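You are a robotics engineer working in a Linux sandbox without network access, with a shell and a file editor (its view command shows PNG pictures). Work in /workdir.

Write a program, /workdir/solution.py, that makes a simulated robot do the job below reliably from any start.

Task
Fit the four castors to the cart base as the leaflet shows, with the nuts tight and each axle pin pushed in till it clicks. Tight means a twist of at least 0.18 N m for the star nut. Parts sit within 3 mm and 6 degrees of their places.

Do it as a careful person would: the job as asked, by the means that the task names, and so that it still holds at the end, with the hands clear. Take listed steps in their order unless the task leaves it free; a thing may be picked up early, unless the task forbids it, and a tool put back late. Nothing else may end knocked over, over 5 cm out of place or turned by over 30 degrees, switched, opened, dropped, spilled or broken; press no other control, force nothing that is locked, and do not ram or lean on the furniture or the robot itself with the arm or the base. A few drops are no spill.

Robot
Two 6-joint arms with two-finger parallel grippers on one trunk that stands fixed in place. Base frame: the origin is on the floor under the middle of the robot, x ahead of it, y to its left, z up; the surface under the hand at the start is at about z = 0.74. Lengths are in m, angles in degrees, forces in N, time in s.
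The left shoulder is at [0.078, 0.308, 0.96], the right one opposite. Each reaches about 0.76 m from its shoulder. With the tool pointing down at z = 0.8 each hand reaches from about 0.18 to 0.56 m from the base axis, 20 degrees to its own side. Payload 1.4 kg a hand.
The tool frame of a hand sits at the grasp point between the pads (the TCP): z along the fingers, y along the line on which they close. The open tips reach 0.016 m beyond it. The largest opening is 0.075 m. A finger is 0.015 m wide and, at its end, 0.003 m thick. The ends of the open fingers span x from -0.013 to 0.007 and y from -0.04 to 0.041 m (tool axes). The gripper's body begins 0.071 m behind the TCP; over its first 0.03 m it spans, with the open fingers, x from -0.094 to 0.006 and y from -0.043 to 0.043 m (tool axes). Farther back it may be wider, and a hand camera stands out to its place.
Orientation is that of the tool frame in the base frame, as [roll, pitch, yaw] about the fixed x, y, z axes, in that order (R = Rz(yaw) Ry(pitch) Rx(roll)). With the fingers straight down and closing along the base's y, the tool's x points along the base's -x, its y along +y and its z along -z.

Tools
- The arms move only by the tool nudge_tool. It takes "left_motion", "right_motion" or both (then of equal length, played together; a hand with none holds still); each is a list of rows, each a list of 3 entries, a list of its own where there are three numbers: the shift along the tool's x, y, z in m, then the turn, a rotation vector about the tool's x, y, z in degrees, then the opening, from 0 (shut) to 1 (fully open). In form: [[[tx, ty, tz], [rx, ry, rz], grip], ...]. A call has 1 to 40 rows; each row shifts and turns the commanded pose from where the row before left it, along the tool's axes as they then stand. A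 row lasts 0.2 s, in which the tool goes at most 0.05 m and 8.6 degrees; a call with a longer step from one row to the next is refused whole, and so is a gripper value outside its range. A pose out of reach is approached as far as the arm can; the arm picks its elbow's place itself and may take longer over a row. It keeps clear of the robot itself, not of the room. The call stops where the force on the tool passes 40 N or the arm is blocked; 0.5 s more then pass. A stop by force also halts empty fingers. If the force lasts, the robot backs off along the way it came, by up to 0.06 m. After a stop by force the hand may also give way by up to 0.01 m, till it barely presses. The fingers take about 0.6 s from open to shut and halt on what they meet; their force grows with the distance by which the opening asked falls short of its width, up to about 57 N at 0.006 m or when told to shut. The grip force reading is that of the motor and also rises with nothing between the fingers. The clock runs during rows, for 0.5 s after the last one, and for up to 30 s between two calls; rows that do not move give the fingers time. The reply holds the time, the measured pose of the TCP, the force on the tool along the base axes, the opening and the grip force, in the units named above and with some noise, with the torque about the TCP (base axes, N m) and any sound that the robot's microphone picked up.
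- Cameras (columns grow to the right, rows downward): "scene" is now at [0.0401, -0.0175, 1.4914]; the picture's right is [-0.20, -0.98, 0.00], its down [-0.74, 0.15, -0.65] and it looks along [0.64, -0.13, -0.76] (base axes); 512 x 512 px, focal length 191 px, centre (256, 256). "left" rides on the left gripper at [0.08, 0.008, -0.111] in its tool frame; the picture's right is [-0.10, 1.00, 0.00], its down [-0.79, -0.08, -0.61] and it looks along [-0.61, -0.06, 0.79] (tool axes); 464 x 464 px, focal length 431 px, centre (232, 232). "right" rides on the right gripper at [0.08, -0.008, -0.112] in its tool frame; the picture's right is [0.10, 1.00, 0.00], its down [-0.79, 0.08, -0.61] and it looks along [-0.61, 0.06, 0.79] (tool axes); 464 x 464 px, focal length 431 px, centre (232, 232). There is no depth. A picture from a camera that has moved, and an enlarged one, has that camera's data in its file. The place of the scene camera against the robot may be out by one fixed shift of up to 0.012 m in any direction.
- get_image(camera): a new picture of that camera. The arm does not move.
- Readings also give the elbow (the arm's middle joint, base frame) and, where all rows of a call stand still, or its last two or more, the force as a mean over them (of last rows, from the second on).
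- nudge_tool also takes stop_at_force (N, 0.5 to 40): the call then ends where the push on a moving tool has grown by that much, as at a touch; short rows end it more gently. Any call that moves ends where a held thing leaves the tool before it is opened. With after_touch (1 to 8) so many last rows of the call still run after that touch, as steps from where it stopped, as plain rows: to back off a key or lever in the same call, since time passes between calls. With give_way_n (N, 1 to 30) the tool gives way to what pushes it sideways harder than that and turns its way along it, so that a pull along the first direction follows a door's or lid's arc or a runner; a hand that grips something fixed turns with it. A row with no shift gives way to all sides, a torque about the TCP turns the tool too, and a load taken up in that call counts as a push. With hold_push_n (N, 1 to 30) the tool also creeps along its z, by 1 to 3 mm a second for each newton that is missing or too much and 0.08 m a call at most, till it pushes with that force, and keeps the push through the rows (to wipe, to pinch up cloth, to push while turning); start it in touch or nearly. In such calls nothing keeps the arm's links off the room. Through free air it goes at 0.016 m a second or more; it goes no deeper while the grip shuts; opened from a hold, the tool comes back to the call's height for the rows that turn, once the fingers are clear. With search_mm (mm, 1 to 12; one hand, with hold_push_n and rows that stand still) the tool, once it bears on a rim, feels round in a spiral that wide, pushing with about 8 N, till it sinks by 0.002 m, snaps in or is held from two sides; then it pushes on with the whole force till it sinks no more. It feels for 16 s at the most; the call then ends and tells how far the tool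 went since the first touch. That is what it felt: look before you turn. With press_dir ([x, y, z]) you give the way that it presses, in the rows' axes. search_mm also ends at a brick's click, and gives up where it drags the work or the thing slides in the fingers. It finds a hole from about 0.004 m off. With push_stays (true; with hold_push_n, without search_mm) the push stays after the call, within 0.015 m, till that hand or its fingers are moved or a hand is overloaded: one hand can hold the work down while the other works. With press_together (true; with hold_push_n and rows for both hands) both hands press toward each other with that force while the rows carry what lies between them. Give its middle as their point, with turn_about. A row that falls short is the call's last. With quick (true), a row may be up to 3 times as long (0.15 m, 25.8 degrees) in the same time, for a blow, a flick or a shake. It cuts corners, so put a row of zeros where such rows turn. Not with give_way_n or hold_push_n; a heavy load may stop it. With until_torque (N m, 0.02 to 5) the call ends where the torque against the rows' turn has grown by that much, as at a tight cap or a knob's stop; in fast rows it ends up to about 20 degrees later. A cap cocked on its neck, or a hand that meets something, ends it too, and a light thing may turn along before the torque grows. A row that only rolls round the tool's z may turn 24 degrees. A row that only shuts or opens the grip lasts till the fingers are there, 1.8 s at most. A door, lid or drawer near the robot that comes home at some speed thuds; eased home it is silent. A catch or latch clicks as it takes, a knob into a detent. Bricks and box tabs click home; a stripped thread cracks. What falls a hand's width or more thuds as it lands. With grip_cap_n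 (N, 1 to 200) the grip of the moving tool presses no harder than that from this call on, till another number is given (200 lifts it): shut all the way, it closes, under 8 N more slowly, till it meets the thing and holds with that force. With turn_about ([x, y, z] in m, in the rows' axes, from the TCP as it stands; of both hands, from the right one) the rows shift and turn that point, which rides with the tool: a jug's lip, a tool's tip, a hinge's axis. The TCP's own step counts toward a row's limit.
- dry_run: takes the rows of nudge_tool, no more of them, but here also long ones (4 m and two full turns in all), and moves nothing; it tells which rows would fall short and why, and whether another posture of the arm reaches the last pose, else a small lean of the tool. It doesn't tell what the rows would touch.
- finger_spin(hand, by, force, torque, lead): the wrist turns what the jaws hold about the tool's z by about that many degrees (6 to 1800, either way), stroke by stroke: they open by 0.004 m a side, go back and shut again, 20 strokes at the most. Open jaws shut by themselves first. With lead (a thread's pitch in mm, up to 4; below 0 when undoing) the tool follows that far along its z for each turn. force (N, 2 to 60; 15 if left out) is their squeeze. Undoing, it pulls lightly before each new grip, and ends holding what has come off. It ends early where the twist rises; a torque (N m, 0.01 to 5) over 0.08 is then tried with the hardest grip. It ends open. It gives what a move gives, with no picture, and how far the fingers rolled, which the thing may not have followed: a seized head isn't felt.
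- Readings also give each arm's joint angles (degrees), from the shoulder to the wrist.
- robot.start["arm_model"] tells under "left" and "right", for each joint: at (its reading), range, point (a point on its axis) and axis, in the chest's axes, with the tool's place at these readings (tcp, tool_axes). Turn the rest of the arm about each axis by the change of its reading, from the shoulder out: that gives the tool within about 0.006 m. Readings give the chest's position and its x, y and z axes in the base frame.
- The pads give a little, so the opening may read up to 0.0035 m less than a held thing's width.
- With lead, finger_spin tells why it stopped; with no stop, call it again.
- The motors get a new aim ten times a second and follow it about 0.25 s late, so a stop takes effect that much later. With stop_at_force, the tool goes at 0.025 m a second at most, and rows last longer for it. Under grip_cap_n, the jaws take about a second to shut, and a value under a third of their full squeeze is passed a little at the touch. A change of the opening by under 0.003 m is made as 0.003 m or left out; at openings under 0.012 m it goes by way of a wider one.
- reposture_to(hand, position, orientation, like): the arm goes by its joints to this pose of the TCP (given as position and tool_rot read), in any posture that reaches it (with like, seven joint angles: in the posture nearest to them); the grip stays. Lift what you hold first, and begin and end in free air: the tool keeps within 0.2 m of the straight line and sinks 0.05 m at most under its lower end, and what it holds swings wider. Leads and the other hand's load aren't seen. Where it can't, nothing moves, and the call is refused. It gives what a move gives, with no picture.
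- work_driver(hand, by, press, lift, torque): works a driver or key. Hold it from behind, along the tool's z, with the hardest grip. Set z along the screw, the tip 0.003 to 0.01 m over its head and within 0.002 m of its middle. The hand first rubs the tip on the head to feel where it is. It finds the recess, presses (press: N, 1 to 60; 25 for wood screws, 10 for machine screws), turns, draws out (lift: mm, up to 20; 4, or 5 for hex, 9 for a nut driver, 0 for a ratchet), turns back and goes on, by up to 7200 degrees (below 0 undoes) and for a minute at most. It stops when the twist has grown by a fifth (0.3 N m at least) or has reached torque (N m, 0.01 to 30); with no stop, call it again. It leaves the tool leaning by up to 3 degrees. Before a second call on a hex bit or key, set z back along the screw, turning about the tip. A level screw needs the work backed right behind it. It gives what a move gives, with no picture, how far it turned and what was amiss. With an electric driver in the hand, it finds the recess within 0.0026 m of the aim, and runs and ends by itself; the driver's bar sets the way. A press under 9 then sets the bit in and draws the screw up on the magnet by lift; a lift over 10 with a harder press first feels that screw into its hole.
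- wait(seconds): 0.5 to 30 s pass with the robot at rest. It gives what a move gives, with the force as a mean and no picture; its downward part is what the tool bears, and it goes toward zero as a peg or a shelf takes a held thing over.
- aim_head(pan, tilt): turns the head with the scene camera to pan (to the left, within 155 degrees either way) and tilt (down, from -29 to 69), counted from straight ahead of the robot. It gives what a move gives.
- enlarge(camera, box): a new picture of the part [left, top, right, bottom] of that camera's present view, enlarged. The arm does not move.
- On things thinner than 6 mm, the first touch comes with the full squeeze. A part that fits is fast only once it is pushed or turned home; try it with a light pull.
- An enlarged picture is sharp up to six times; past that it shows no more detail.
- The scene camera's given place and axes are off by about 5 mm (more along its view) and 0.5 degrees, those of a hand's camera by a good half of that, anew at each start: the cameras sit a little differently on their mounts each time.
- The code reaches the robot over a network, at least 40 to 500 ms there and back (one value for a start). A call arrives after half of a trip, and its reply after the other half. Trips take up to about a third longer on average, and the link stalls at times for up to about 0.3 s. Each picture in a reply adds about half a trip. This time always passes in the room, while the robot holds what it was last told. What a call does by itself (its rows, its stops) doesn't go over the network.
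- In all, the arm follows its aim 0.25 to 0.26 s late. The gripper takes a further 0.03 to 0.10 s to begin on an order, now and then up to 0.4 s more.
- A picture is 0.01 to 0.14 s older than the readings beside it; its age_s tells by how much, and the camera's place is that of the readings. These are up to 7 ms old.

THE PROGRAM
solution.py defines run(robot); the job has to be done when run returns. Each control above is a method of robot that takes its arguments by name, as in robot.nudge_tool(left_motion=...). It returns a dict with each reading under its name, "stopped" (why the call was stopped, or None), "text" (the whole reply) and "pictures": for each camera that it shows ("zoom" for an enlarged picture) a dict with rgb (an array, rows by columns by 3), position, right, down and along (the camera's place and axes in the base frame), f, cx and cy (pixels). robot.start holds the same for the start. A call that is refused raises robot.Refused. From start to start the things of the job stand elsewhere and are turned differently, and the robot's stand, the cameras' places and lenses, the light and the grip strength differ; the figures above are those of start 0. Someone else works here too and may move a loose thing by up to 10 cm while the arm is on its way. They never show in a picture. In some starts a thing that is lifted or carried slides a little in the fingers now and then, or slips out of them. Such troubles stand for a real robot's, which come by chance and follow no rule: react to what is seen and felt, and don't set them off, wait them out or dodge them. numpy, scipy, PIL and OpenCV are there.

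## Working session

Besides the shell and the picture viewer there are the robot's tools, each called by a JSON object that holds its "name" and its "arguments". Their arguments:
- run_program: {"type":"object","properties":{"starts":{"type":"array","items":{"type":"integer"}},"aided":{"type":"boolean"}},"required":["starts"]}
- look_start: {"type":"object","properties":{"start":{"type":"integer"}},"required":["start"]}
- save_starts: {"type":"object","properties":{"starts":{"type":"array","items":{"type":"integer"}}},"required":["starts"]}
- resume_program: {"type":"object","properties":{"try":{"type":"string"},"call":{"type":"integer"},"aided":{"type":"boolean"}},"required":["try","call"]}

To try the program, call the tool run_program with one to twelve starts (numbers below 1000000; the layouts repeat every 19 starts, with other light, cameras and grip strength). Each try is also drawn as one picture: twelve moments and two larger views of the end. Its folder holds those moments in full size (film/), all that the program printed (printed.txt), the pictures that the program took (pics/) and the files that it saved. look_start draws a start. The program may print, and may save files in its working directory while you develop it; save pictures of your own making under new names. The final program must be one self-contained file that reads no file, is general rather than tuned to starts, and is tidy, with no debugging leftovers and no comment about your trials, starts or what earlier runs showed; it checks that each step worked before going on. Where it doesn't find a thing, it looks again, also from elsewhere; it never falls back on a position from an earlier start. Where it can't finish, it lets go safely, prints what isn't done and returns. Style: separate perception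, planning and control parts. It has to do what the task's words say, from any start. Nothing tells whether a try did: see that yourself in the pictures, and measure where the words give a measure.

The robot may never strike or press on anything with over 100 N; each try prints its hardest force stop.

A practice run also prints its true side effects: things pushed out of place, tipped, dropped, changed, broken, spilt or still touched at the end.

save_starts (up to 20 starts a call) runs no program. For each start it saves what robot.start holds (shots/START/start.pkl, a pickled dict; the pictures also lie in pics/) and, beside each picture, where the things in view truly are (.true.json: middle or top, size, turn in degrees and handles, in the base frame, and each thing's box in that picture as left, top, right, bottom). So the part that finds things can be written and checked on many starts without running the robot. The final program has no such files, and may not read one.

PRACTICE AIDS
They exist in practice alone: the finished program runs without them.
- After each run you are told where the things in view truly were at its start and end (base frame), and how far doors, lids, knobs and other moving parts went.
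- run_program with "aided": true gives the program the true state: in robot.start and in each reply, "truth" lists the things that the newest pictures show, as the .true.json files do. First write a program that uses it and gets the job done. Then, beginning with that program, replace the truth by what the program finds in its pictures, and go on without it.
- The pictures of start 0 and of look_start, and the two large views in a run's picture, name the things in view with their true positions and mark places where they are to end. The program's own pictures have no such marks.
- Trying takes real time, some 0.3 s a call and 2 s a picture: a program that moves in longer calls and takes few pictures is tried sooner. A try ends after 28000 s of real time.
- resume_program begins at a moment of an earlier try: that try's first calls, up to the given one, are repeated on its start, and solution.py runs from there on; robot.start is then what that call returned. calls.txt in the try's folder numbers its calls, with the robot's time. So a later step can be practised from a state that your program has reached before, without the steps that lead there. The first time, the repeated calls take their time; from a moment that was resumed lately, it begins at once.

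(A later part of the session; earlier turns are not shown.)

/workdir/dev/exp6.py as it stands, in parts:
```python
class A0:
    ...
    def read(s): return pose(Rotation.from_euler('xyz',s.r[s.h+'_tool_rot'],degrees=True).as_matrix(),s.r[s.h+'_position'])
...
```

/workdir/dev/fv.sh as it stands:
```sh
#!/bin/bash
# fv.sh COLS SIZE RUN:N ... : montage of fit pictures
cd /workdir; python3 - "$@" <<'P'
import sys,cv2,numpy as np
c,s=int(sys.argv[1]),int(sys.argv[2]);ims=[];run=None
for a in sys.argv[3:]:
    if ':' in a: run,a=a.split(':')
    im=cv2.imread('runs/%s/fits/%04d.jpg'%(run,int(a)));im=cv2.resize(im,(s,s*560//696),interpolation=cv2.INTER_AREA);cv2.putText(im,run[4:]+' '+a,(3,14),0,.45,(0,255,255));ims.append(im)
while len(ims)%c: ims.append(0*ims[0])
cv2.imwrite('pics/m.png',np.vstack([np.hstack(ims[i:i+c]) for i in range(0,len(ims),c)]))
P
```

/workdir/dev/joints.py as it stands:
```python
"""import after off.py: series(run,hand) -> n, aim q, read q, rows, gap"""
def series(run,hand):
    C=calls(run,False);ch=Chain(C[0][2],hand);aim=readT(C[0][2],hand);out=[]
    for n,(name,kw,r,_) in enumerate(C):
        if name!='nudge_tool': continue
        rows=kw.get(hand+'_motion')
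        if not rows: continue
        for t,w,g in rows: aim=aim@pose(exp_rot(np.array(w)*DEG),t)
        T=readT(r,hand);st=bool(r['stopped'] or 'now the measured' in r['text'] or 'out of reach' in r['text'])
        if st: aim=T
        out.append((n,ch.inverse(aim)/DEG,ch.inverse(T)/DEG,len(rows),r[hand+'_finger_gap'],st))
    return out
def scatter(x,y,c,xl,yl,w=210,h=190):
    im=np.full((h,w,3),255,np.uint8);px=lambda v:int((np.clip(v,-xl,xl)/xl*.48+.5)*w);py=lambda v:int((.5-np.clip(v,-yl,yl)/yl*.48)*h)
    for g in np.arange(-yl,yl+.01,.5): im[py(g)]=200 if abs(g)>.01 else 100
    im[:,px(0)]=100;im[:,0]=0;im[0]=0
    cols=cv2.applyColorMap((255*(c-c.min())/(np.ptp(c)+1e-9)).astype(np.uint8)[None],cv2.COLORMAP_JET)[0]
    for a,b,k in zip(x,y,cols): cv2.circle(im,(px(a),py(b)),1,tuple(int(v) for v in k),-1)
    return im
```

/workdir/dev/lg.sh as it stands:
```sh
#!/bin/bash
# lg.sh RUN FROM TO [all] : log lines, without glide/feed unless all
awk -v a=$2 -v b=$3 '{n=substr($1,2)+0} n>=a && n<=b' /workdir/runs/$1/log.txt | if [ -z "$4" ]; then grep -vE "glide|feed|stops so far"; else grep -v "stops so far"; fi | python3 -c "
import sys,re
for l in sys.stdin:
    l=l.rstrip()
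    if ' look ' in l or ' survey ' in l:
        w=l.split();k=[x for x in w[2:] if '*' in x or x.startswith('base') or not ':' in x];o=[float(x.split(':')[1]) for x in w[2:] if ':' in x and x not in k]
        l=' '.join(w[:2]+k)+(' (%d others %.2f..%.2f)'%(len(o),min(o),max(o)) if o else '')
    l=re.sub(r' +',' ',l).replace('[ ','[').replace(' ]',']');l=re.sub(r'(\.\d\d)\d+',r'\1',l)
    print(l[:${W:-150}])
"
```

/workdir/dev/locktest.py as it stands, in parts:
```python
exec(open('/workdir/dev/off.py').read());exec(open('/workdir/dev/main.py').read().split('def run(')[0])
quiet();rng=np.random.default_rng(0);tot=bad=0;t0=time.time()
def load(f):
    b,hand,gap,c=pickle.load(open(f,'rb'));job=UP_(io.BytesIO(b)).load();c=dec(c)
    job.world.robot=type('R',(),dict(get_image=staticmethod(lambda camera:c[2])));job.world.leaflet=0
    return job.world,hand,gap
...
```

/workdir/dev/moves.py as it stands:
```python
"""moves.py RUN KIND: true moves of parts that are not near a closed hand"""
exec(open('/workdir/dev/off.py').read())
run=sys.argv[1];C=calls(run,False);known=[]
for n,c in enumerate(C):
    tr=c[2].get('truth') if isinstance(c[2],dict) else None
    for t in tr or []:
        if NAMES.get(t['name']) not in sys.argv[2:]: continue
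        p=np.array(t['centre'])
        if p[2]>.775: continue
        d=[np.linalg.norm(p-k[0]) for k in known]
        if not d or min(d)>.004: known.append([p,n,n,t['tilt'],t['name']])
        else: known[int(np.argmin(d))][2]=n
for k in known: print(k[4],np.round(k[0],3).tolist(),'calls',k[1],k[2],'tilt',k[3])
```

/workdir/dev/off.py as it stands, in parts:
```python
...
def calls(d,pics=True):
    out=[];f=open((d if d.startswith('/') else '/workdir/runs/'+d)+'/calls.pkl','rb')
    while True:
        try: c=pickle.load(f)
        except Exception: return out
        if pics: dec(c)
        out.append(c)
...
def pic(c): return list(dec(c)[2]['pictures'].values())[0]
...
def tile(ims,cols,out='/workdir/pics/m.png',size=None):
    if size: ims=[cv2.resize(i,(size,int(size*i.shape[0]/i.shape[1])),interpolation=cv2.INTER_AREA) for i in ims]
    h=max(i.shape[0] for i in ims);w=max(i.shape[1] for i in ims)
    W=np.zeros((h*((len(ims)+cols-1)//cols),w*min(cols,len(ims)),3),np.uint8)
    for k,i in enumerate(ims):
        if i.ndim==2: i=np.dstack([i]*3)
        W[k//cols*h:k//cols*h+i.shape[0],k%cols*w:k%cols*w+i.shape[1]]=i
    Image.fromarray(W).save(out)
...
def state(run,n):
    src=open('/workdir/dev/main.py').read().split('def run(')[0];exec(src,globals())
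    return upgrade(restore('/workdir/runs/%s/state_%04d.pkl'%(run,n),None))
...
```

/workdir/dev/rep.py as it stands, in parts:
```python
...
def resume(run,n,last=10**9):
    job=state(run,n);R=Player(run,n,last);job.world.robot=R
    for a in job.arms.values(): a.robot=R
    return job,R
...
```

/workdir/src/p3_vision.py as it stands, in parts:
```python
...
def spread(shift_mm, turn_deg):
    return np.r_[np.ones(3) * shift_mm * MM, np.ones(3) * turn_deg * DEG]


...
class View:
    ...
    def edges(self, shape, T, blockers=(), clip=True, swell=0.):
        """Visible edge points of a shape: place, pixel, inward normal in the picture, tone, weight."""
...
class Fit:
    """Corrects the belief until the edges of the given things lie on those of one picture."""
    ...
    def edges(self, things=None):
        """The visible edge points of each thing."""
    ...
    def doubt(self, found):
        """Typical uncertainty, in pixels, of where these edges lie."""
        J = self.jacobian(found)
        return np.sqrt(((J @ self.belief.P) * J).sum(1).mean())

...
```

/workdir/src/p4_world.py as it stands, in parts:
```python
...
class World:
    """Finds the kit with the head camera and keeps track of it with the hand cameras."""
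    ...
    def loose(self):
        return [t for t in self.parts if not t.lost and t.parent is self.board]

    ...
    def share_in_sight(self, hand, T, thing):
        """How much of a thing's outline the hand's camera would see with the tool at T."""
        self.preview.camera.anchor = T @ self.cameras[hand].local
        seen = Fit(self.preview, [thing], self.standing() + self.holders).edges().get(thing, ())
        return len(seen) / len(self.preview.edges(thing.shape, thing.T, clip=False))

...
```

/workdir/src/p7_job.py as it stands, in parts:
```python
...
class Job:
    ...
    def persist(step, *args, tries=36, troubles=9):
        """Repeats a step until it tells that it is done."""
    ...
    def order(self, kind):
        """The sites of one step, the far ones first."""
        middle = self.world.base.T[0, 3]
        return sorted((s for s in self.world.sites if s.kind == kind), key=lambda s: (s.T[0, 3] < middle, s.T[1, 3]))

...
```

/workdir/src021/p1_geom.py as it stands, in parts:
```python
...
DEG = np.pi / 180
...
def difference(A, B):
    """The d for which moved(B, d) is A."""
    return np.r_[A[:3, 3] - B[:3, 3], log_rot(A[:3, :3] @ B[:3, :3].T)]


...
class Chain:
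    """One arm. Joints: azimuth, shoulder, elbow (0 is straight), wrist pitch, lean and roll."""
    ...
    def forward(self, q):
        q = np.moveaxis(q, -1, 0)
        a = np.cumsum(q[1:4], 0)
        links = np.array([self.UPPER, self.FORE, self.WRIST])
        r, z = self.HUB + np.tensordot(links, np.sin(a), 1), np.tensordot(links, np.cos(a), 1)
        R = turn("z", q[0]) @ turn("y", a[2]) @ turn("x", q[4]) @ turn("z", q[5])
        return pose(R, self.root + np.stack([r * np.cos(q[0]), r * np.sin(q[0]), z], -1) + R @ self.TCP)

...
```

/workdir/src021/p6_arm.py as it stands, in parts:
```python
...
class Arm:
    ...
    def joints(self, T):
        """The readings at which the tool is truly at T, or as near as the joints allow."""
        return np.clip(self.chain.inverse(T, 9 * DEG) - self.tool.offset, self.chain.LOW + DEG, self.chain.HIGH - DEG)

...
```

```bash
cd /workdir; cat > /tmp/a.py <<'E'
exec(open('/workdir/dev/off.py').read());exec(open('/workdir/dev/rep.py').read())
job,R=resume('021_start108',972,979);W=job.world
l0=Fit.lock
def lock(s,*a):
    f=s.edges()
    if f: print('  doubt %.1f'%s.doubt(f),[t.kind for t in f])
    l0(s,*a);print('  ',list(s.scores.values()))
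Fit.lock=lock
lk=World.look
def look(W,hand,gap,sought=None):
    T=W.tools[hand].T;nut=[p for p in W.loose() if p.kind=='nut'][0];m=nut.middle
    r=lk(W,hand,gap,sought);print('tool',T[:3,3]*1e3,'change',difference(W.tools[hand].T,T)/spread(1,1),'nut change',(nut.middle-m)*1e3,'share',W.share_in_sight(hand,W.tools[hand].T,nut));return r
World.look=look
try: job.persist(job.advance,[s for s in job.order('nut') if not s.done][0])
except Done: pass
E
python3 /tmp/a.py
```

```text
pick nut [ 0.74 -0.35  0.75] (-1, 1) start 2.1 total 9.1 right grip 7 50 0
  doubt 0.1 ['finger', 'finger']
   [np.float64(0.6501513660748753), np.float64(0.6256879392593897)]
  doubt 16.1 ['nut']
   []
look 
tool [ 743.63 -350.35  833.53] change [ 3.92 18.87  7.88  1.86 -1.48  1.71] nut change [-0.86 -1.8  -0.09] share 0.0
hover change [-0.87 -1.82 -0.09 -0.09  0.03 -0.  ]
  glide 21.7 left 31.2 [ 4.16  1.01 -0.    0.12 -1.12  0.15]
  glide 17.3 left 29.8 [ 7.34 -1.38  0.   -0.23 -2.34 -0.  ]
  glide 13.0 left 26.7 [ 7.49 -0.36  0.   -0.23 -2.24  0.1 ]
  doubt 0.1 ['finger', 'finger']
   [np.float64(0.5956866363024846), np.float64(0.6351328248540971)]
  doubt 15.7 ['board', 'nut']
   [np.float64(0.24148502119018414), np.float64(0.61591875956549)]
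look nut:0.62
tool [ 744.56 -353.51  784.59] change [ -9.01 -19.94 -16.69  -0.99   1.98  -2.09] nut change [ 0.79  1.9  -0.04] share 1.0
```

```bash
cd /workdir; for x in "101 305 330" "102 415 440" "105 330 356" "108 577 600" "109 578 606"; do set -- $x; echo "== $1"; W=120 dev/lg.sh 021_start$1 $2 $3 | grep -E "pick|grab|gripped|TROUBLE|held|HEARD|fork\*"; done; echo; W=120 dev/lg.sh 021_start102 675 775 | grep -E "pick|grab|gripped|TROUBLE|held|HEARD|drop|unload"; W=120 dev/lg.sh 021_start102 1018 1075 | grep -vE "hover"
```

```text
== 101
[311] look fork*:0.63 (2 others 0.26..0.62)
[313] gripped fork gap 47.0 short 9.9
[315] TROUBLE the fingers did not get hold of the fork
[315] pick fork [0.38 0.16 0.77] (1, -1) start 2.6 total 5.3 right grip 6 30 0
[317] look fork*:0.61 (2 others 0.55..0.77)
[322] look fork*:0.64 (2 others 0.59..0.61)
[326] gripped fork gap 31.6 short -0.3
[328] look fork*:0.69 (2 others 0.63..0.66)
[328] held fork 0.69 gap 31.6 vs grip [-1.75 0.36 -2.34 0.34 -0.73 0.14]
== 102
[417] look base:0.66 fork*:0.52 (3 others 0.76..0.79)
[422] look base:0.60 fork*:0.74 (2 others 0.69..0.72)
[423] HEARD stopped in row 19 (right hand): the force on the tool passed its limit at 42 N (the readings are from after 
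[423] gripped fork gap 47.1 short 44.3
[425] TROUBLE the fingers did not get hold of the fork
[425] pick fork [0.47 0.26 0.77] (1, -1) start 0.0 total 6.4 left grip 2 0 27
[428] look base:0.68 fork*:0.62 (2 others 0.64..0.69)
[433] look base:0.85 fork*:0.63 (1 others 0.67..0.67)
[437] gripped fork gap 27.3 short 1.1
[439] look fork*:0.56 base:0.78 (2 others 0.42..0.65)
[439] held fork 0.56 gap 27.3 vs grip [0.9 -0.05 -0.32 0.27 0.35 -0.42]
== 105
[330] look base:0.74 fork*:0.53 (5 others 0.60..0.70)
[335] look base:0.70 fork*:0.66 (3 others 0.61..0.74)
[338] gripped fork gap 47.3 short 31.8
[340] TROUBLE the fingers did not get hold of the fork
[340] pick fork [0.33 0.07 0.76] (1, -1) start 1.7 total 3.1 right grip 9 30 0
[342] look base:0.71 fork*:0.72 (7 others 0.29..0.75)
[342] pick fork [0.48 0.31 0.77] (1, -1) start 0.0 total 6.7 left grip 2 0 7
[345] look base:0.17 fork*:0.53 (2 others 0.33..0.53)
[350] look fork*:0.59 (1 others 0.67..0.67)
[354] gripped fork gap 27.3 short 2.6
[356] look fork*:0.57 (2 others 0.34..0.66)
[356] held fork 0.57 gap 27.3 vs grip [0.54 -0.05 1.14 0.37 0.53 -0.08]
== 108
[581] look fork*:0.66 (1 others 0.78..0.78)
[585] gripped fork gap 33.6 short 0.9
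[587] TROUBLE the fingers did not get hold of the fork
[587] pick fork [0.64 0.22 0.77] (-1, 1) start 4.6 total 5.6 left grip 7 0 0
[589] look fork*:0.62 (1 others 0.78..0.78)
[594] look fork*:0.63 (1 others 0.80..0.80)
[598] gripped fork gap 32.0 short 0.4
[600] look fork*:0.68 (1 others 0.79..0.79)
[600] held fork 0.68 gap 32.0 vs grip [0.16 -2.68 3.2 3.51 0.21 0.39]
== 109
[578] look fork*:0.60 (1 others 0.46..0.46)
[583] look fork*:0.63 (1 others 0.74..0.74)
[587] gripped fork gap 34.2 short 0.5
[589] TROUBLE the fingers did not get hold of the fork
[589] pick fork [0.63 0.2 0.77] (-1, 1) start 4.5 total 5.5 left grip 7 0 0
[591] look fork*:0.57 (1 others 0.75..0.75)
[596] look fork*:0.62 (1 others 0.75..0.75)
[600] gripped fork gap 32.3 short -0.5
[602] look fork*:0.44 (1 others 0.74..0.74)
[602] held fork 0.44 gap 32.1 vs grip [-0.68 -3.1 3.12 0.43 0.66 0.54]
[604] HEARD stopped in row 1 (left hand): the held thing left the tool; the commanded pose is now the measured one ['sto
[604] TROUBLE the hand was stopped on its way
[605] TROUBLE the fork slipped out

[684] grab fork [0.3 -0.07 0.75] 0.6 ('right', 10, 0.03) [2.72 1. 6.5 0.]
[687] TROUBLE the fork is no longer where it was
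[693] pick fork [0.46 -0.09 0.8] (-1, 1) start 4.7 total 10.9 right grip 1 -10 27
[704] gripped fork gap 27.6 short 0.3
[706] held fork 0.49 gap 27.6 vs grip [0.45 -0.22 -2.03 0.63 -0.69 0.5]
[706] drop fork 6.1 27 [0.39 0.]
[723] pick fork [0.39 0.01 0.8] (-1, 1) start 1.0 total 1.0 left grip 2 0 0
[736] gripped fork gap 27.6 short -0.3
[738] held fork 0.56 gap 27.6 vs grip [-1.84 0.02 -0.58 -0.09 -0. -0.2]
[738] drop fork 0.0 0 [0.35 0.11]
[767] pick nut [0.32 -0.44 0.75] (1, -1) start 0.0 total 0.2 right grip 2 0 0
[770] HEARD stopped in row 5 (right hand): the force on the tool passed its limit at 43 N (the readings are from after t
[770] TROUBLE the hand was stopped as it came near
[770] pick nut [0.32 -0.44 0.75] (1, -1) start 0.0 total 0.1 right grip 2 0 0
[1018] wrench 0.43 u [0.08 -0.05 0.07 -0.45 0.4 3.5]
[1019] wrench 0.46 u [0.05 -0.28 0.52 -0.8 0.41 3.7]
[1023] look base:0.30 nut*:0.65 (3 others 0.52..0.85)
[1023] nut height 0.0 seen [-0.03 -0.24 -0.59]
[1023] ===== nut (-1, -1) [0.35 -0.07]
[1023] pick nut [0.52 -0.4 0.76] (-1, -1) start 0.0 total 0.0 right grip 2 0 0
[1027] adopt nut 1 1 [0.39 0.31 0.2 0.19 0.18 0.01 0.]
[1027] look nut*:0.00 (4 others 0.40..0.66)
[1027] TROUBLE the nut is no longer where it was
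[1032] adopt nut 1 0 [0.69 0.46 0.41 0.18 0.15 0.12 0.]
[1032] survey base:0.70 lost [] (21 others 0.50..0.83)
[1032] pick nut [0.52 -0.4 0.76] (-1, -1) start 0.0 total 0.0 right grip 2 0 0
[1034] adopt nut 1 1 [0.38 0.35 0.4 0.2 0.15 0.13 0.]
[1034] look nut*:0.00 (4 others 0.40..0.64)
[1034] TROUBLE the nut is no longer where it was
[1039] adopt nut 1 1 [0.46 0.4 0.4 0.18 0.1 0. 0.]
[1039] adopt nut 1 0 [0.7 0.46 0.4 0.18 0.1 0. 0.]
[1039] survey base:0.71 lost [] (21 others 0.53..0.83)
[1039] pick nut [0.52 -0.4 0.76] (-1, -1) start 0.0 total 0.0 right grip 2 0 0
[1041] adopt nut 1 1 [0.39 0.34 0.19 0.23 0.13 0.11 0.02]
[1041] look nut*:0.00 (4 others 0.39..0.68)
[1041] TROUBLE the nut is no longer where it was
[1046] adopt nut 1 0 [0.69 0.46 0.4 0.18 0.1 0. 0.]
[1046] survey base:0.72 lost [] (21 others 0.52..0.83)
[1046] pick nut [0.52 -0.4 0.76] (-1, -1) start 0.0 total 0.0 right grip 2 0 0
[1048] adopt nut 1 1 [0.4 0.34 0.32 0.18 0.14 0. 0.]
[1048] look nut*:0.00 (4 others 0.39..0.65)
[1048] TROUBLE the nut is no longer where it was
[1053] adopt nut 1 1 [0.46 0.34 0.42 0.3 0.18 0. 0.]
[1053] adopt nut 1 0 [0.69 0.46 0.42 0.3 0.18 0. 0.]
[1053] survey base:0.72 lost [] (21 others 0.56..0.83)
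[1053] pick nut [0.52 -0.4 0.76] (-1, -1) start 0.0 total 0.0 right grip 2 0 0
[1055] adopt nut 1 0 [0.4 0.35 0.31 0.22 0.12 0. 0.]
[1055] look nut*:0.39 (4 others 0.38..0.67)
[1060] adopt nut 1 0 [0.51 0.35 0.18 0.16 0.16 0.06 0.01]
[1060] look nut*:0.50 (1 others 0.32..0.32)
[1064] gripped nut gap 24.0 short 0.4
[1066] slid nut 0.45 -> 0.62 [1.1 -0.14 -1.05 0.67 -0.57 -7.5]
[1066] look nut*:0.65 (2 others 0.47..0.55)
[1066] held nut 0.65 gap 24.0 vs grip [0.18 -0.14 -2.42 0.61 -0.44 0.]
[1066] drop nut 0.0 0 [0.35 -0.06]
[1068] look base*:0.43 (5 others 0.09..0.67)
[1073] look nut*:0.58 base:0.42 (4 others 0.04..0.74)
```

```bash
cd /workdir; cat > /tmp/a.py <<'E'
exec(open('/workdir/dev/off.py').read());exec(open('/workdir/dev/joints.py').read())
for run,a,b in (('102',416,424),('105',329,338),('101',305,313),('102',767,770)):
    print(run)
    for n,aim,q,rows,gap,st in series('021_start'+run,'right'):
        if a<=n<=b: print('  ',n,np.round(aim,1),np.round(aim-q,1),rows,st)
E
python3 /tmp/a.py; grep -E "^\[(41[5-9]|42[0-3])\] (pick|  glide)" runs/021_start102/log.txt; grep -E "^\[(32[0-9]|33[0-8])\] (pick|  glide)" runs/021_start105/log.txt | tail -8;dev/fv.sh 4 340 021_start102:422 021_start105:335 021_start102:769 021_start102:1027
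```

```text
102
   416 [40.2 50.6 46.4 79.  -0.7 40.3] [-0.   0.4 -0.3  0.6  0.3  0. ] 17 False
   418 [40.3 51.9 50.8 73.7 -0.4 40.6] [ 0.1  0.9  0.1 -0.2  0.4  0. ] 2 False
   419 [40.4 52.9 51.4 72.8 -0.1 40.6] [ 0.   0.9  0.3 -0.3  0.2  0.1] 2 False
   420 [40.4 53.3 51.9 72.  -0.2 40.7] [ 0.   1.1 -0.1 -0.   0.3  0.2] 1 False
   421 [40.4 53.7 52.3 71.3 -0.2 40.8] [-0.   0.6  0.2 -0.5  0.2 -0.1] 1 False
   423 [43.4 62.2 36.9 61.2 -1.4 -1.3] [0. 0. 0. 0. 0. 0.] 40 True
   424 [43.4 62.2 36.9 61.2 -1.4 -1.3] [ 0.1  0.  -0.   6.6  0.4  0.9] 4 False
105
   329 [45.7 48.3 50.7 72.1  2.7 31.5] [-0.1  0.7 -0.4  0.1  0.3  0.2] 18 False
   331 [46.1 48.5 55.5 66.   3.8 30.5] [ 0.   0.5  0.5 -0.4  0.1 -0.5] 2 False
   332 [46.1 49.2 56.4 65.   3.9 30.1] [ 0.   0.6  0.3 -0.4  0.3 -0.6] 2 False
   333 [46.1 49.6 56.8 64.1  4.1 29.9] [ 0.1  0.5  0.4 -0.4  0.5 -0.5] 1 False
   334 [46.2 49.9 57.3 63.4  4.3 30. ] [ 0.   0.6  0.8 -0.7  0.4 -0.4] 1 False
   336 [50.2 53.3 59.9 61.3  2.4 45.8] [ 1.7  2.3  1.8 -2.  -3.8  2.1] 8 False
   337 [52.5 54.7 60.8 59.9 -1.1 52.2] [ 2.9  3.9  2.3 -3.4 -8.3  3.4] 5 False
   338 [54.  56.3 61.6 58.4 -5.2 55.1] [  3.3   5.3   3.1  -5.1 -11.1   3.7] 4 False
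101
   305 [ 54.3  63.5  25.2  62.8 -16.3 -30.7] [ 0.1 -0.4  2.3 -1.3 -0.4 -0.2] 24 False
   307 [ 54.3  64.1  30.   56.6 -16.5 -30.5] [-0.  -1.   2.2 -1.3 -0.4  0.1] 3 False
   308 [ 54.3  63.4  32.5  54.8 -16.8 -30.4] [ 0.1 -1.7  1.2 -0.8 -0.4  0.1] 1 False
   309 [ 54.4  63.2  32.9  54.  -16.9 -30.4] [ 0.1 -1.9  1.7 -1.6 -0.4  0.2] 1 False
   310 [ 54.4  63.2  33.5  53.  -16.9 -30.3] [ 0.1 -1.   0.2 -0.4 -0.4  0.3] 1 False
   312 [ 54.4  63.6  33.5  52.2 -16.9 -30.2] [ 0.1 -0.7  0.4 -0.5 -0.3  0.3] 1 False
   313 [ 54.6  64.   33.9  51.5 -16.7 -30. ] [ 0.2 -0.3  0.3 -0.  -0.1  0.5] 1 False
102
   768 [-35.3  15.9 112.7  47.6  -0.5  93.9] [ -3.8 -11.2   0.   12.1   6.1  -2. ] 17 False
   770 [-31.5  29.5 108.3  43.1  -6.3  95.5] [0. 0. 0. 0. 0. 0.] 7 True
[419]   glide 21.7 left 24.3 [ 0.52  0.67 -0.    0.14 -0.25  0.13]
[420]   glide 17.3 left 18.4 [-0.02 -0.04  0.    0.14 -0.15  0.13]
[421]   glide 13.0 left 11.7 [-1.32 -0.54  0.   -0.37  0.34 -0.29]
[423]   glide 8.7 left 44.3 [ 142.9    30.22   -0.02  -78.3  -155.68   26.45]
[320]   glide 2.0 left 2.6 [-0.06 -0.24  0.   -0.25  0.02  0.1 ]
[326] pick fork [0.39 0.04 0.8 ] (1, -1) start 0.2 total 0.6 right grip 3 10 0
[332]   glide 21.7 left 22.4 [-0.75 -0.05 -0.    0.12  0.17 -0.21]
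[333]   glide 17.3 left 18.1 [ 0.33 -0.07  0.    0.14  0.08 -0.01]
[334]   glide 13.0 left 15.6 [ 0.84  0.82 -0.    0.03 -0.26  0.16]
[336]   glide 8.7 left 32.3 [ 38.34 -26.     0.05  -2.66  -5.31   5.36]
[337]   glide 4.3 left 32.0 [ 32.21 -19.13   0.04  -2.76  -5.88   1.39]
[338]   glide 0.0 left 31.8 [21.63 -9.38  0.02 -1.7  -4.76  0.11]
```

View /workdir/pics/m.png

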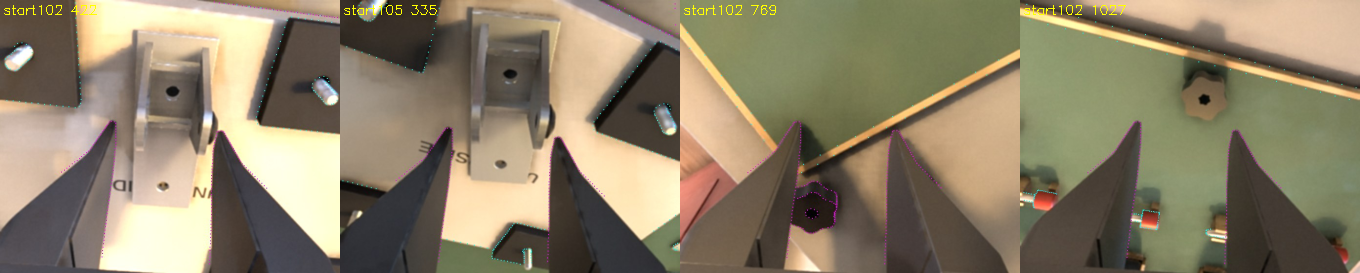

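```bash
cd /workdir; cat > /tmp/a.py <<'E'
exec(open('/workdir/dev/off.py').read());exec(open('/workdir/dev/rep.py').read())
C=calls('021_start102',False)
for n in (767,768,770): print(n,C[n][0],[l[:230] for l in C[n][2]['text'].split('\n') if not l.startswith(('left','chest','head'))])
tile([pic(C[4])['rgb'][100:460],pic(C[769])['rgb'][:360]],2)
job=state('021_start102',767);W=job.world;print(W.board.T[:3,3],[p.middle for p in W.loose() if p.kind=='nut'])
E
python3 /tmp/a.py
```

```text
767 enlarge ['5.23 times; it has an f, cx and cy of its own']
768 nudge_tool ['time: 1044.1', 'right_position: [0.3718, -0.4174, 0.7695]', 'right_tool_rot: [175.9, -7.1, 53.2]', 'right_ft_force: [-1.8, 0.5, 3.1]', 'right_mean force: [-1.65, 0.03, 2.13]', 'right_wrist_torque: [0.04, 0.01, 0.02]', 'right_finger_gap: 0.0426', 'right_grip_force: 0.1', 'right_joint angles: [-31.5, 27.1, 0.0, 126.4, 21.7, 83.4, 95.9]', 'right_elbow: [0.1798, -0.3732, 1.1951]', "right joints allow a turn about the tool's z of: [20.0, -220.0]", 'stops so far: 1, the hardest at 42 N']
770 nudge_tool ['time: 1046.4', 'right_position: [0.3653, -0.4144, 0.7682]', 'right_tool_rot: [-178.5, -6.2, 52.9]', 'right_ft_force: [-1.5, -0.8, 4.5]', 'right_wrist_torque: [-0.06, -0.09, -0.03]', 'right_finger_gap: 0.0423', 'right_grip_force: 0.2', 'right_joint angles: [-31.5, 29.5, 0.0, 122.0, 29.3, 83.6, 95.4]', 'right_elbow: [0.1877, -0.378, 1.1901]', "right joints allow a turn about the tool's z of: [20.0, -220.0]", 'stops so far: 2, the hardest at 43 N', 'stopped in row 5 (right hand): the force on the tool passed its limit at 43 N (the readings are from after the stop); the commanded pose is now the measured one']
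[0.51 0.02 0.75] [array([ 0.37, -0.46,  0.75]), array([ 0.65, -0.35,  0.76]), array([ 0.32, -0.44,  0.75]), array([ 0.52, -0.4 ,  0.76])]
```

View /workdir/pics/m.png

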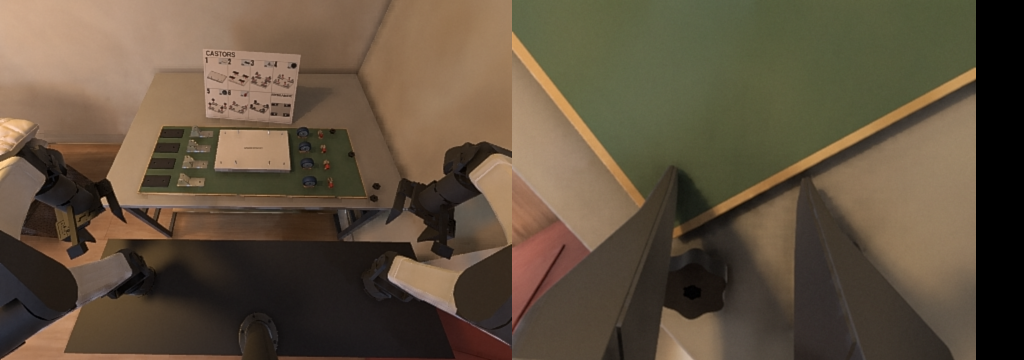

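```bash
cd /workdir; cat > /tmp/a.py <<'E'
exec(open('/workdir/dev/off.py').read());exec(open('/workdir/dev/joints.py').read())
for run,hand in (('102','right'),('105','left'),('109','left'),('100','right')):
    print(run,hand,end=': ');ch=Chain(pickle.load(open('runs/021_start%s/calls.pkl'%run,'rb'))[2],hand)
    for n,aim,q,rows,gap,st in series('021_start'+run,hand):
        d=difference(ch.forward(q*DEG),ch.forward(aim*DEG))
        if st: print('[STOP %d]'%n,end=' ')
        elif rows>=22: print('%d:%.0f/%.1f'%(n,np.linalg.norm(d[:3])*1e3,np.linalg.norm(d[3:])/DEG),end=' ')
    print()
C=calls('021_start102',False)
for n in (423,424): print([l[:330] for l in C[n][2]['text'].split('\n') if l.startswith(('right_p','right_t','right_f','stop','right_joint'))])
E
python3 /tmp/a.py
```

```text
102 right: [STOP 423] 426:63/6.0 686:32/6.3 689:62/6.8 [STOP 770] 785:7/3.1 822:6/1.8 824:9/3.2 828:8/2.2 830:7/2.9 833:7/2.9 835:9/3.2 841:10/1.9 843:7/3.1 848:5/2.5 850:7/3.1 853:6/2.6 855:8/3.1 857:7/3.0 859:8/3.2 862:8/3.0 864:8/3.2 867:7/2.7 869:6/3.0 871:7/2.8 873:7/3.1 875:7/2.9 877:9/3.3 880:7/3.1 882:7/3.0 [STOP 884] 907:5/0.3 928:6/0.8 1099:7/1.7 1101:1/0.3 1105:2/1.3 1107:2/0.6 1111:1/1.4 1113:2/0.6 1115:0/1.1 1117:2/0.6 1119:1/1.2 1121:4/0.5 1125:2/0.9 1127:3/0.5 1130:2/1.4 1132:3/0.8 1134:1/1.4 1136:5/0.7 1140:2/1.1 1142:4/0.8 1144:2/1.0 1146:4/0.6 1152:5/1.6 1154:6/0.5 1158:3/2.5 1160:5/0.6 [STOP 1163] 1185:6/1.0 1519:15/2.0 1616:5/1.5 1647:4/1.0 1901:5/1.5 1947:7/1.0 1960:11/2.2 2134:9/1.7 2160:3/1.5 
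105 left: 49:5/0.5 62:4/0.7 94:6/0.7 108:4/0.7 149:8/0.9 191:7/1.3 462:3/0.6 [STOP 475] 495:12/1.4 
109 left: 49:3/0.6 131:3/0.5 160:5/0.5 174:4/0.7 442:8/0.9 456:3/0.7 [STOP 604] 886:4/0.6 888:6/0.6 892:9/0.9 894:5/0.5 897:9/0.6 899:5/0.7 902:5/1.0 904:5/0.5 906:6/0.9 908:5/0.6 911:4/0.7 913:5/0.8 916:6/0.9 918:6/0.7 920:7/1.4 922:6/0.8 925:6/1.1 927:6/0.8 929:7/1.1 931:7/0.4 937:7/0.7 939:7/0.5 944:6/0.5 946:7/0.9 948:7/0.7 950:6/0.6 [STOP 953] 
100 right: 90:2/0.5 516:3/0.6 535:4/0.4 547:10/0.9 549:3/0.1 555:5/0.8 557:5/0.7 562:9/1.5 564:4/0.6 566:5/1.3 568:4/0.3 573:2/0.6 575:4/0.3 579:5/1.0 581:4/0.3 583:4/1.1 585:4/0.3 587:3/1.2 589:3/0.2 592:4/1.0 594:5/0.6 597:4/1.0 599:3/0.2 601:5/0.9 603:3/0.2 607:4/0.8 609:3/0.4 [STOP 611] 634:5/0.7 799:10/1.6 801:3/0.4 805:6/1.2 807:3/0.4 810:6/1.2 812:3/0.5 814:3/1.0 816:3/0.3 818:3/0.8 820:3/0.3 823:3/1.0 825:2/0.3 827:4/0.8 829:3/0.6 831:4/0.5 833:3/0.2 836:3/0.9 838:2/0.2 840:4/0.7 842:3/0.3 848:8/1.1 850:3/0.2 854:2/1.1 856:3/0.4 [STOP 859] 887:4/0.8 942:2/1.1 944:3/0.5 947:7/1.2 949:4/0.4 952:7/0.9 954:3/0.7 956:3/1.1 958:3/0.7 960:2/1.1 962:2/0.6 965:3/1.4 967:2/0.8 969:1/1.2 971:1/0.5 973:2/1.1 975:1/0.4 979:2/1.4 981:1/0.4 983:1/1.4 985:1/0.5 988:1/1.0 990:2/0.5 [STOP 994] 1158:8/1.3 1221:5/1.1 1406:5/0.9 1633:5/1.2 1868:4/0.7 2179:8/0.9 2206:8/1.0 
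['right_position: [0.4518, 0.0746, 0.8021]', 'right_tool_rot: [179.0, 19.7, -135.3]', 'right_ft_force: [0.9, 0.2, 0.4]', 'right_finger_gap: 0.0471', 'right_joint angles: [43.4, 62.2, 0.0, 50.6, 47.5, 88.6, -1.3]', 'stops so far: 1, the hardest at 42 N', 'stopped in row 19 (right hand): the force on the tool passed its limit at 42 N (the readings are from after the stop); the commanded pose is now the measured one']
['right_position: [0.4718, 0.0932, 0.8082]', 'right_tool_rot: [179.2, 26.3, -134.3]', 'right_ft_force: [-0.2, -0.5, 0.7]', 'right_finger_gap: 0.0471', 'right_joint angles: [43.3, 62.2, 0.0, 50.7, 40.9, 88.2, -2.2]', 'stops so far: 1, the hardest at 42 N']
```

```bash
cd /workdir; W=130 dev/lg.sh 021_start106 1300 1354 a | grep -vE "hover|glide" | tail -22; W=130 dev/lg.sh 021_start102 1640 1690 a | grep -E "drop|held|gate|push|entered" | head -16; grep -E "^\[10(68|73|77)\] look" runs/021_start102/log.txt; ls runs/021_start106/fits | awk -F. '$1>1320 && $1<1356' | xargs;  ls runs/021_start102/fits | awk -F. '$1>1660 && $1<1700' | xargs
```

```text
[1332] gate wheel aim 0.0 [-0.18 0.29 38.14] 0.2 true-belief [0.5 -0. -0.1]
[1333] feed 35.1 left 35.3 [0. 0.] [-0.32 -0.14 0. 0.13 -0.15 -0.1]
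[1334] feed 32.1 left 32.0 [0. 0.] [-0.8 -0.23 0. -0.07 0.18 -0.06]
[1335] feed 29.1 left 30.2 [0. 0.] [0.1 0.37 0. -0.08 0.09 -0.07]
[1336] feed 26.2 left 26.7 [0. 0.] [0.31 0.17 0. -0.07 0.18 -0.06]
[1337] feed 23.2 left 23.8 [0. 0.] [-0.09 0.18 0. -0.08 0.08 -0.07]
[1338] feed 20.2 left 20.5 [0. 0.] [0.11 0.38 0. -0.08 0.09 -0.07]
[1339] feed 17.2 left 16.6 [0. 0.] [-0.38 -0.83 0. 0.13 -0.15 -0.2]
[1340] feed 14.2 left 14.5 [0. 0.] [0.41 0.07 0. 0.2 -0.26 -0.14]
[1341] feed 11.2 left 11.5 [0. 0.] [0.22 0.48 0. 0.06 -0.04 -0.05]
[1342] feed 8.2 left 8.9 [0. 0.] [-0.47 0.29 0. -0. 0.07 -0.01]
[1343] feed 5.2 left 5.9 [0. 0.] [-0.07 0.39 0. -0. 0.07 -0.11]
[1344] feed 2.2 left 3.1 [0. 0.] [0.54 0.4 0. -0. 0.07 -0.11]
[1345] feed -0.8 left -0.0 [0. 0.] [0.05 -0. 0. -0.02 -0.03 -0.11]
[1346] feed -3.8 left -0.9 [0. 0.] [0.05 0.1 0. 0.05 -0.14 -0.06]
[1348] look wheel*:0.57 base:0.64 (10 others 0.48..0.81)
[1348] entered wheel left -1.1 [0.23 -0.37 -1.09] 0.3 true-belief [-0.9 0.3 0.1]
[1351] look base:0.75 (12 others 0.54..0.78)
[1351] placed wheel 0.56 [0.28 -0.15 -0.89] 0.3
[1351] ===== wheel (-1, 1) [0.35 0.11]
[1354] look base:0.80 wheel*:0.63 (4 others 0.58..0.76)
[1354] grab wheel [0.45 0.13 0.78] 0.0 ('left', 10, 0.05) [0.66 0. 6.5 0.]
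[1659] held pin 0.55 gap 12.3 vs grip [0.08 0.03 0.04 -0.09 -0.38 -0.25]
[1659] drop pin 0.7 0 [0.53 -0.13]
[1671] gate pin aim 0.0 [-30.06 3.78 0.39] 0.5 true-belief [-1.5 -0.4 1.6]
[1672] push 16.0 left 18.5 [-0.06 -2.14 -0.07 -0.09 -0.51 -0.55]
[1673] push 12.0 left 18.0 [-0.04 -1.59 0.43 -0.23 -0.9 -0.57]
[1674] push 8.0 left 17.7 [-0.04 -1.6 0.28 -0.25 -1.1 -0.57]
[1675] push 4.0 left 17.6 [-0.04 -1.39 0.26 -0.06 -1.12 -0.5]
[1676] push 0.0 left 17.4 [-0.03 -1.02 0.27 -0.16 -1.11 -0.43]
[1677] push -4.0 left 17.2 [-0.02 -0.72 0.61 -0.09 -1.32 -0.49]
[1678] push -6.8 left 16.9 [-0.02 -0.73 0.44 -0.08 -1.22 -0.49]
[1680] entered pin left 20.5 [-30.5 0.52 8.97] 1.6 true-belief [-2. 0.4 2.2]
[1068] look nut:0.50 base*:0.43 pad:0.67 pad:0.57 fork:0.09 fork:0.46
[1073] look nut*:0.58 base:0.42 pad:0.58 pad:0.74 fork:0.44 fork:0.04
[1077] look nut*:0.56 pad:0.53 pad:0.75 fork:0.44
1321.jpg 1323.jpg 1328.jpg 1332.jpg 1348.jpg 1351.jpg 1354.jpg
1661.jpg 1667.jpg 1671.jpg 1680.jpg 1683.jpg 1689.jpg 1693.jpg
```

```bash
cd /workdir; python3 dev/moves.py 021_start106 wheel | head -12; grep -nE "wheel" runs/021_start106/log.txt | grep -E "pick|drop|grab|unload|adopt|=====" | head -14 | cut -c1-130; grep -E "^\[16(6|7|8|9).\] (look|slid|gate|entered)" runs/021_start102/log.txt | cut -c1-130; dev/fv.sh 4 340 021_start102:1667 021_start102:1671 021_start102:1680 021_start102:1068
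```

```text
castor wheel [0.516, 0.33, 0.772] calls 1374 1374 tilt 3
castor wheel [0.515, 0.329, 0.767] calls 1375 1375 tilt 3
castor wheel [0.513, 0.33, 0.761] calls 1376 1392 tilt 2
castor wheel [0.517, 0.33, 0.759] calls 1402 1758 tilt 0
5:[10] adopt wheel 4 0 [0.74 0.73 0.73 0.68 0.33 0.2  0.19 0.18 0.18 0.16]
861:[1028] ===== wheel (1, -1) [ 0.5  -0.14]
862:[1028] pick wheel [ 0.4  -0.25  0.77] (1, -1) start 0.0 total 0.0 right grip 3 15 0
875:[1041] drop wheel 0.0 0 [ 0.51 -0.14]
904:[1071] ===== wheel (1, 1) [0.5  0.11]
905:[1071] pick wheel [ 0.48 -0.25  0.77] (1, 1) start 0.2 total 0.8 right grip 4 25 0
918:[1085] drop wheel 0.6 0 [0.5  0.11]
1072:[1246] drop wheel 6.1 70 [0.43 0.09]
1080:[1258] adopt wheel 1 1 [0.33 0.17 0.25 0.24 0.19 0.15 0.  ]
1082:[1263] adopt wheel 1 0 [0.66 0.61 0.67 0.55 0.42 0.26 0.24]
1084:[1263] pick wheel [ 0.56 -0.25  0.77] (1, 1) start 0.2 total 0.8 right grip 4 25 0
1097:[1276] drop wheel 0.4 0 [0.5  0.12]
1128:[1308] ===== wheel (-1, -1) [ 0.35 -0.14]
1129:[1308] pick wheel [ 0.64 -0.25  0.77] (-1, -1) start 0.3 total 0.8 right grip 5 35 0
[1661] slid pin 0.44 -> 0.59 [-0.28  0.26  0.57  0.53  0.16  0.77]
[1661] look pin:0.60 board:0.70
[1667] look pin*:0.56 board:0.81 wheel:0.71 nut:0.40
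[1671] look pin*:0.56 board:0.80 fork:0.37 wheel:0.69 nut:0.67
[1671] gate pin aim 0.0 [-30.06   3.78   0.39] 0.5 true-belief [-1.5 -0.4  1.6]
[1680] look pin:0.56 board:0.80 fork:0.42 nut:0.65 wheel:0.72
[1680] entered pin left 20.5 [-30.5    0.52   8.97] 1.6 true-belief [-2.   0.4  2.2]
[1683] look pin:0.51 board:0.64
[1689] look pin*:0.51 board:0.80 wheel:0.71 nut:0.58
[1693] look pin*:0.51 board:0.82 fork:0.41 wheel:0.70 nut:0.67
[1693] gate pin aim -1.2 [-29.35   2.38  -0.13] 0.4 true-belief [-1.9  0.2  2.2]
```

View /workdir/pics/m.png

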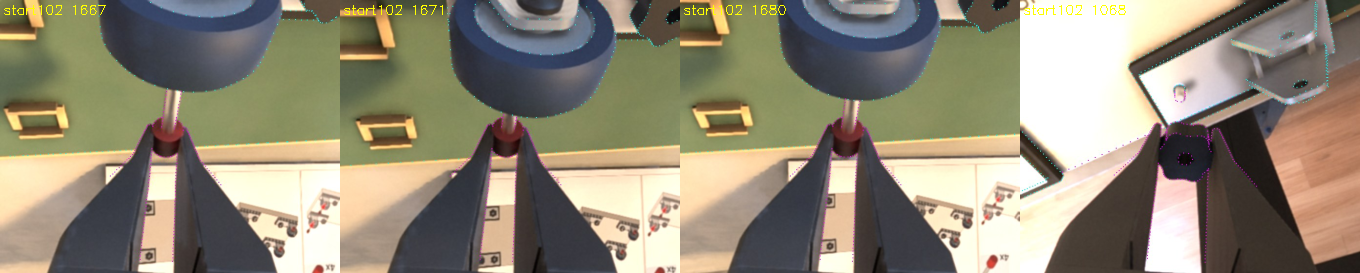

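```bash
cd /workdir; W=140 dev/lg.sh 021_start106 1085 1260 | grep -E "gate|entered|placed|drop|TROUBLE|slid|look" | awk 'NR<12 || NR>22' | head -30; W=140 dev/lg.sh 021_start106 1246 1258 a | grep -E "feed|glide" | tail -7;  dev/fv.sh 4 340 021_start106:1087 021_start106:1096 021_start106:1248 021_start106:1258
```

```text
[1085] look wheel*:0.59 base:0.60 (6 others 0.30..0.67)
[1085] drop wheel 0.6 0 [0.5 0.11]
[1088] look (4 others 0.50..0.81)
[1093] look wheel*:0.58 (3 others 0.48..0.82)
[1097] look wheel*:0.59 (3 others 0.57..0.80)
[1097] gate wheel aim 0.0 [-0.51 0.74 36.23] 0.1 true-belief [0.8 -0.6 -0.2]
[1117] look wheel*:0.57 (4 others 0.57..0.80)
[1117] entered wheel left 30.6 [1.81 -0.04 30.61] 0.3 true-belief [1. 0.1 -0.6]
[1138] look wheel*:0.46 (4 others 0.57..0.80)
[1138] entered wheel left 9.2 [0.42 -0.59 9.16] 0.1 true-belief [0.4 -0.5 -0.2]
[1141] look (4 others 0.49..0.81)
[1220] look wheel*:0.59 (3 others 0.52..0.81)
[1220] entered wheel left 41.7 [1.91 -1.81 41.69] 0.2 true-belief [0.3 0. 0.3]
[1244] look wheel*:0.49 (4 others 0.57..0.81)
[1244] entered wheel left 11.1 [0.7 -0.54 11.12] 0.3 true-belief [0.5 0.3 -0.1]
[1246] drop wheel 6.1 70 [0.43 0.09]
[1248] look wheel*:0.44 (6 others 0.53..0.84)
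[1258] look wheel*:0.00 (6 others 0.53..0.83)
[1249] glide 22.0 left 21.6 [0.28 -1.52 0. -0.6 0.18 0.06]
[1250] glide 18.0 left 20.2 [0.35 -0.04 0. -0.06 -0.14 0.14]
[1251] glide 14.0 left 17.5 [0.24 0.85 0. 0.07 -0.28 0.14]
[1252] glide 10.0 left 14.3 [0.52 1.03 0. 0.41 -0.51 -0.02]
[1253] glide 6.0 left 12.8 [1.12 0.62 0. 0.48 -0.46 0.02]
[1254] feed 9.8 left 13.0 [0. 0.] [1.11 2.32 0. 0.81 -0.69 0.16][ WARN:0@0.007] global loadsave.cpp:275 findDecoder imread_('runs/021_start106/fits/1087.jpg'): can't open/read file: check file path/integrity
Traceback (most recent call last):
  File "<stdin>", line 5, in <module>
cv2.error: OpenCV(4.12.0) /io/opencv/modules/imgproc/src/resize.cpp:4208: error: (-215:Assertion failed) !ssize.empty() in function 'resize'
```

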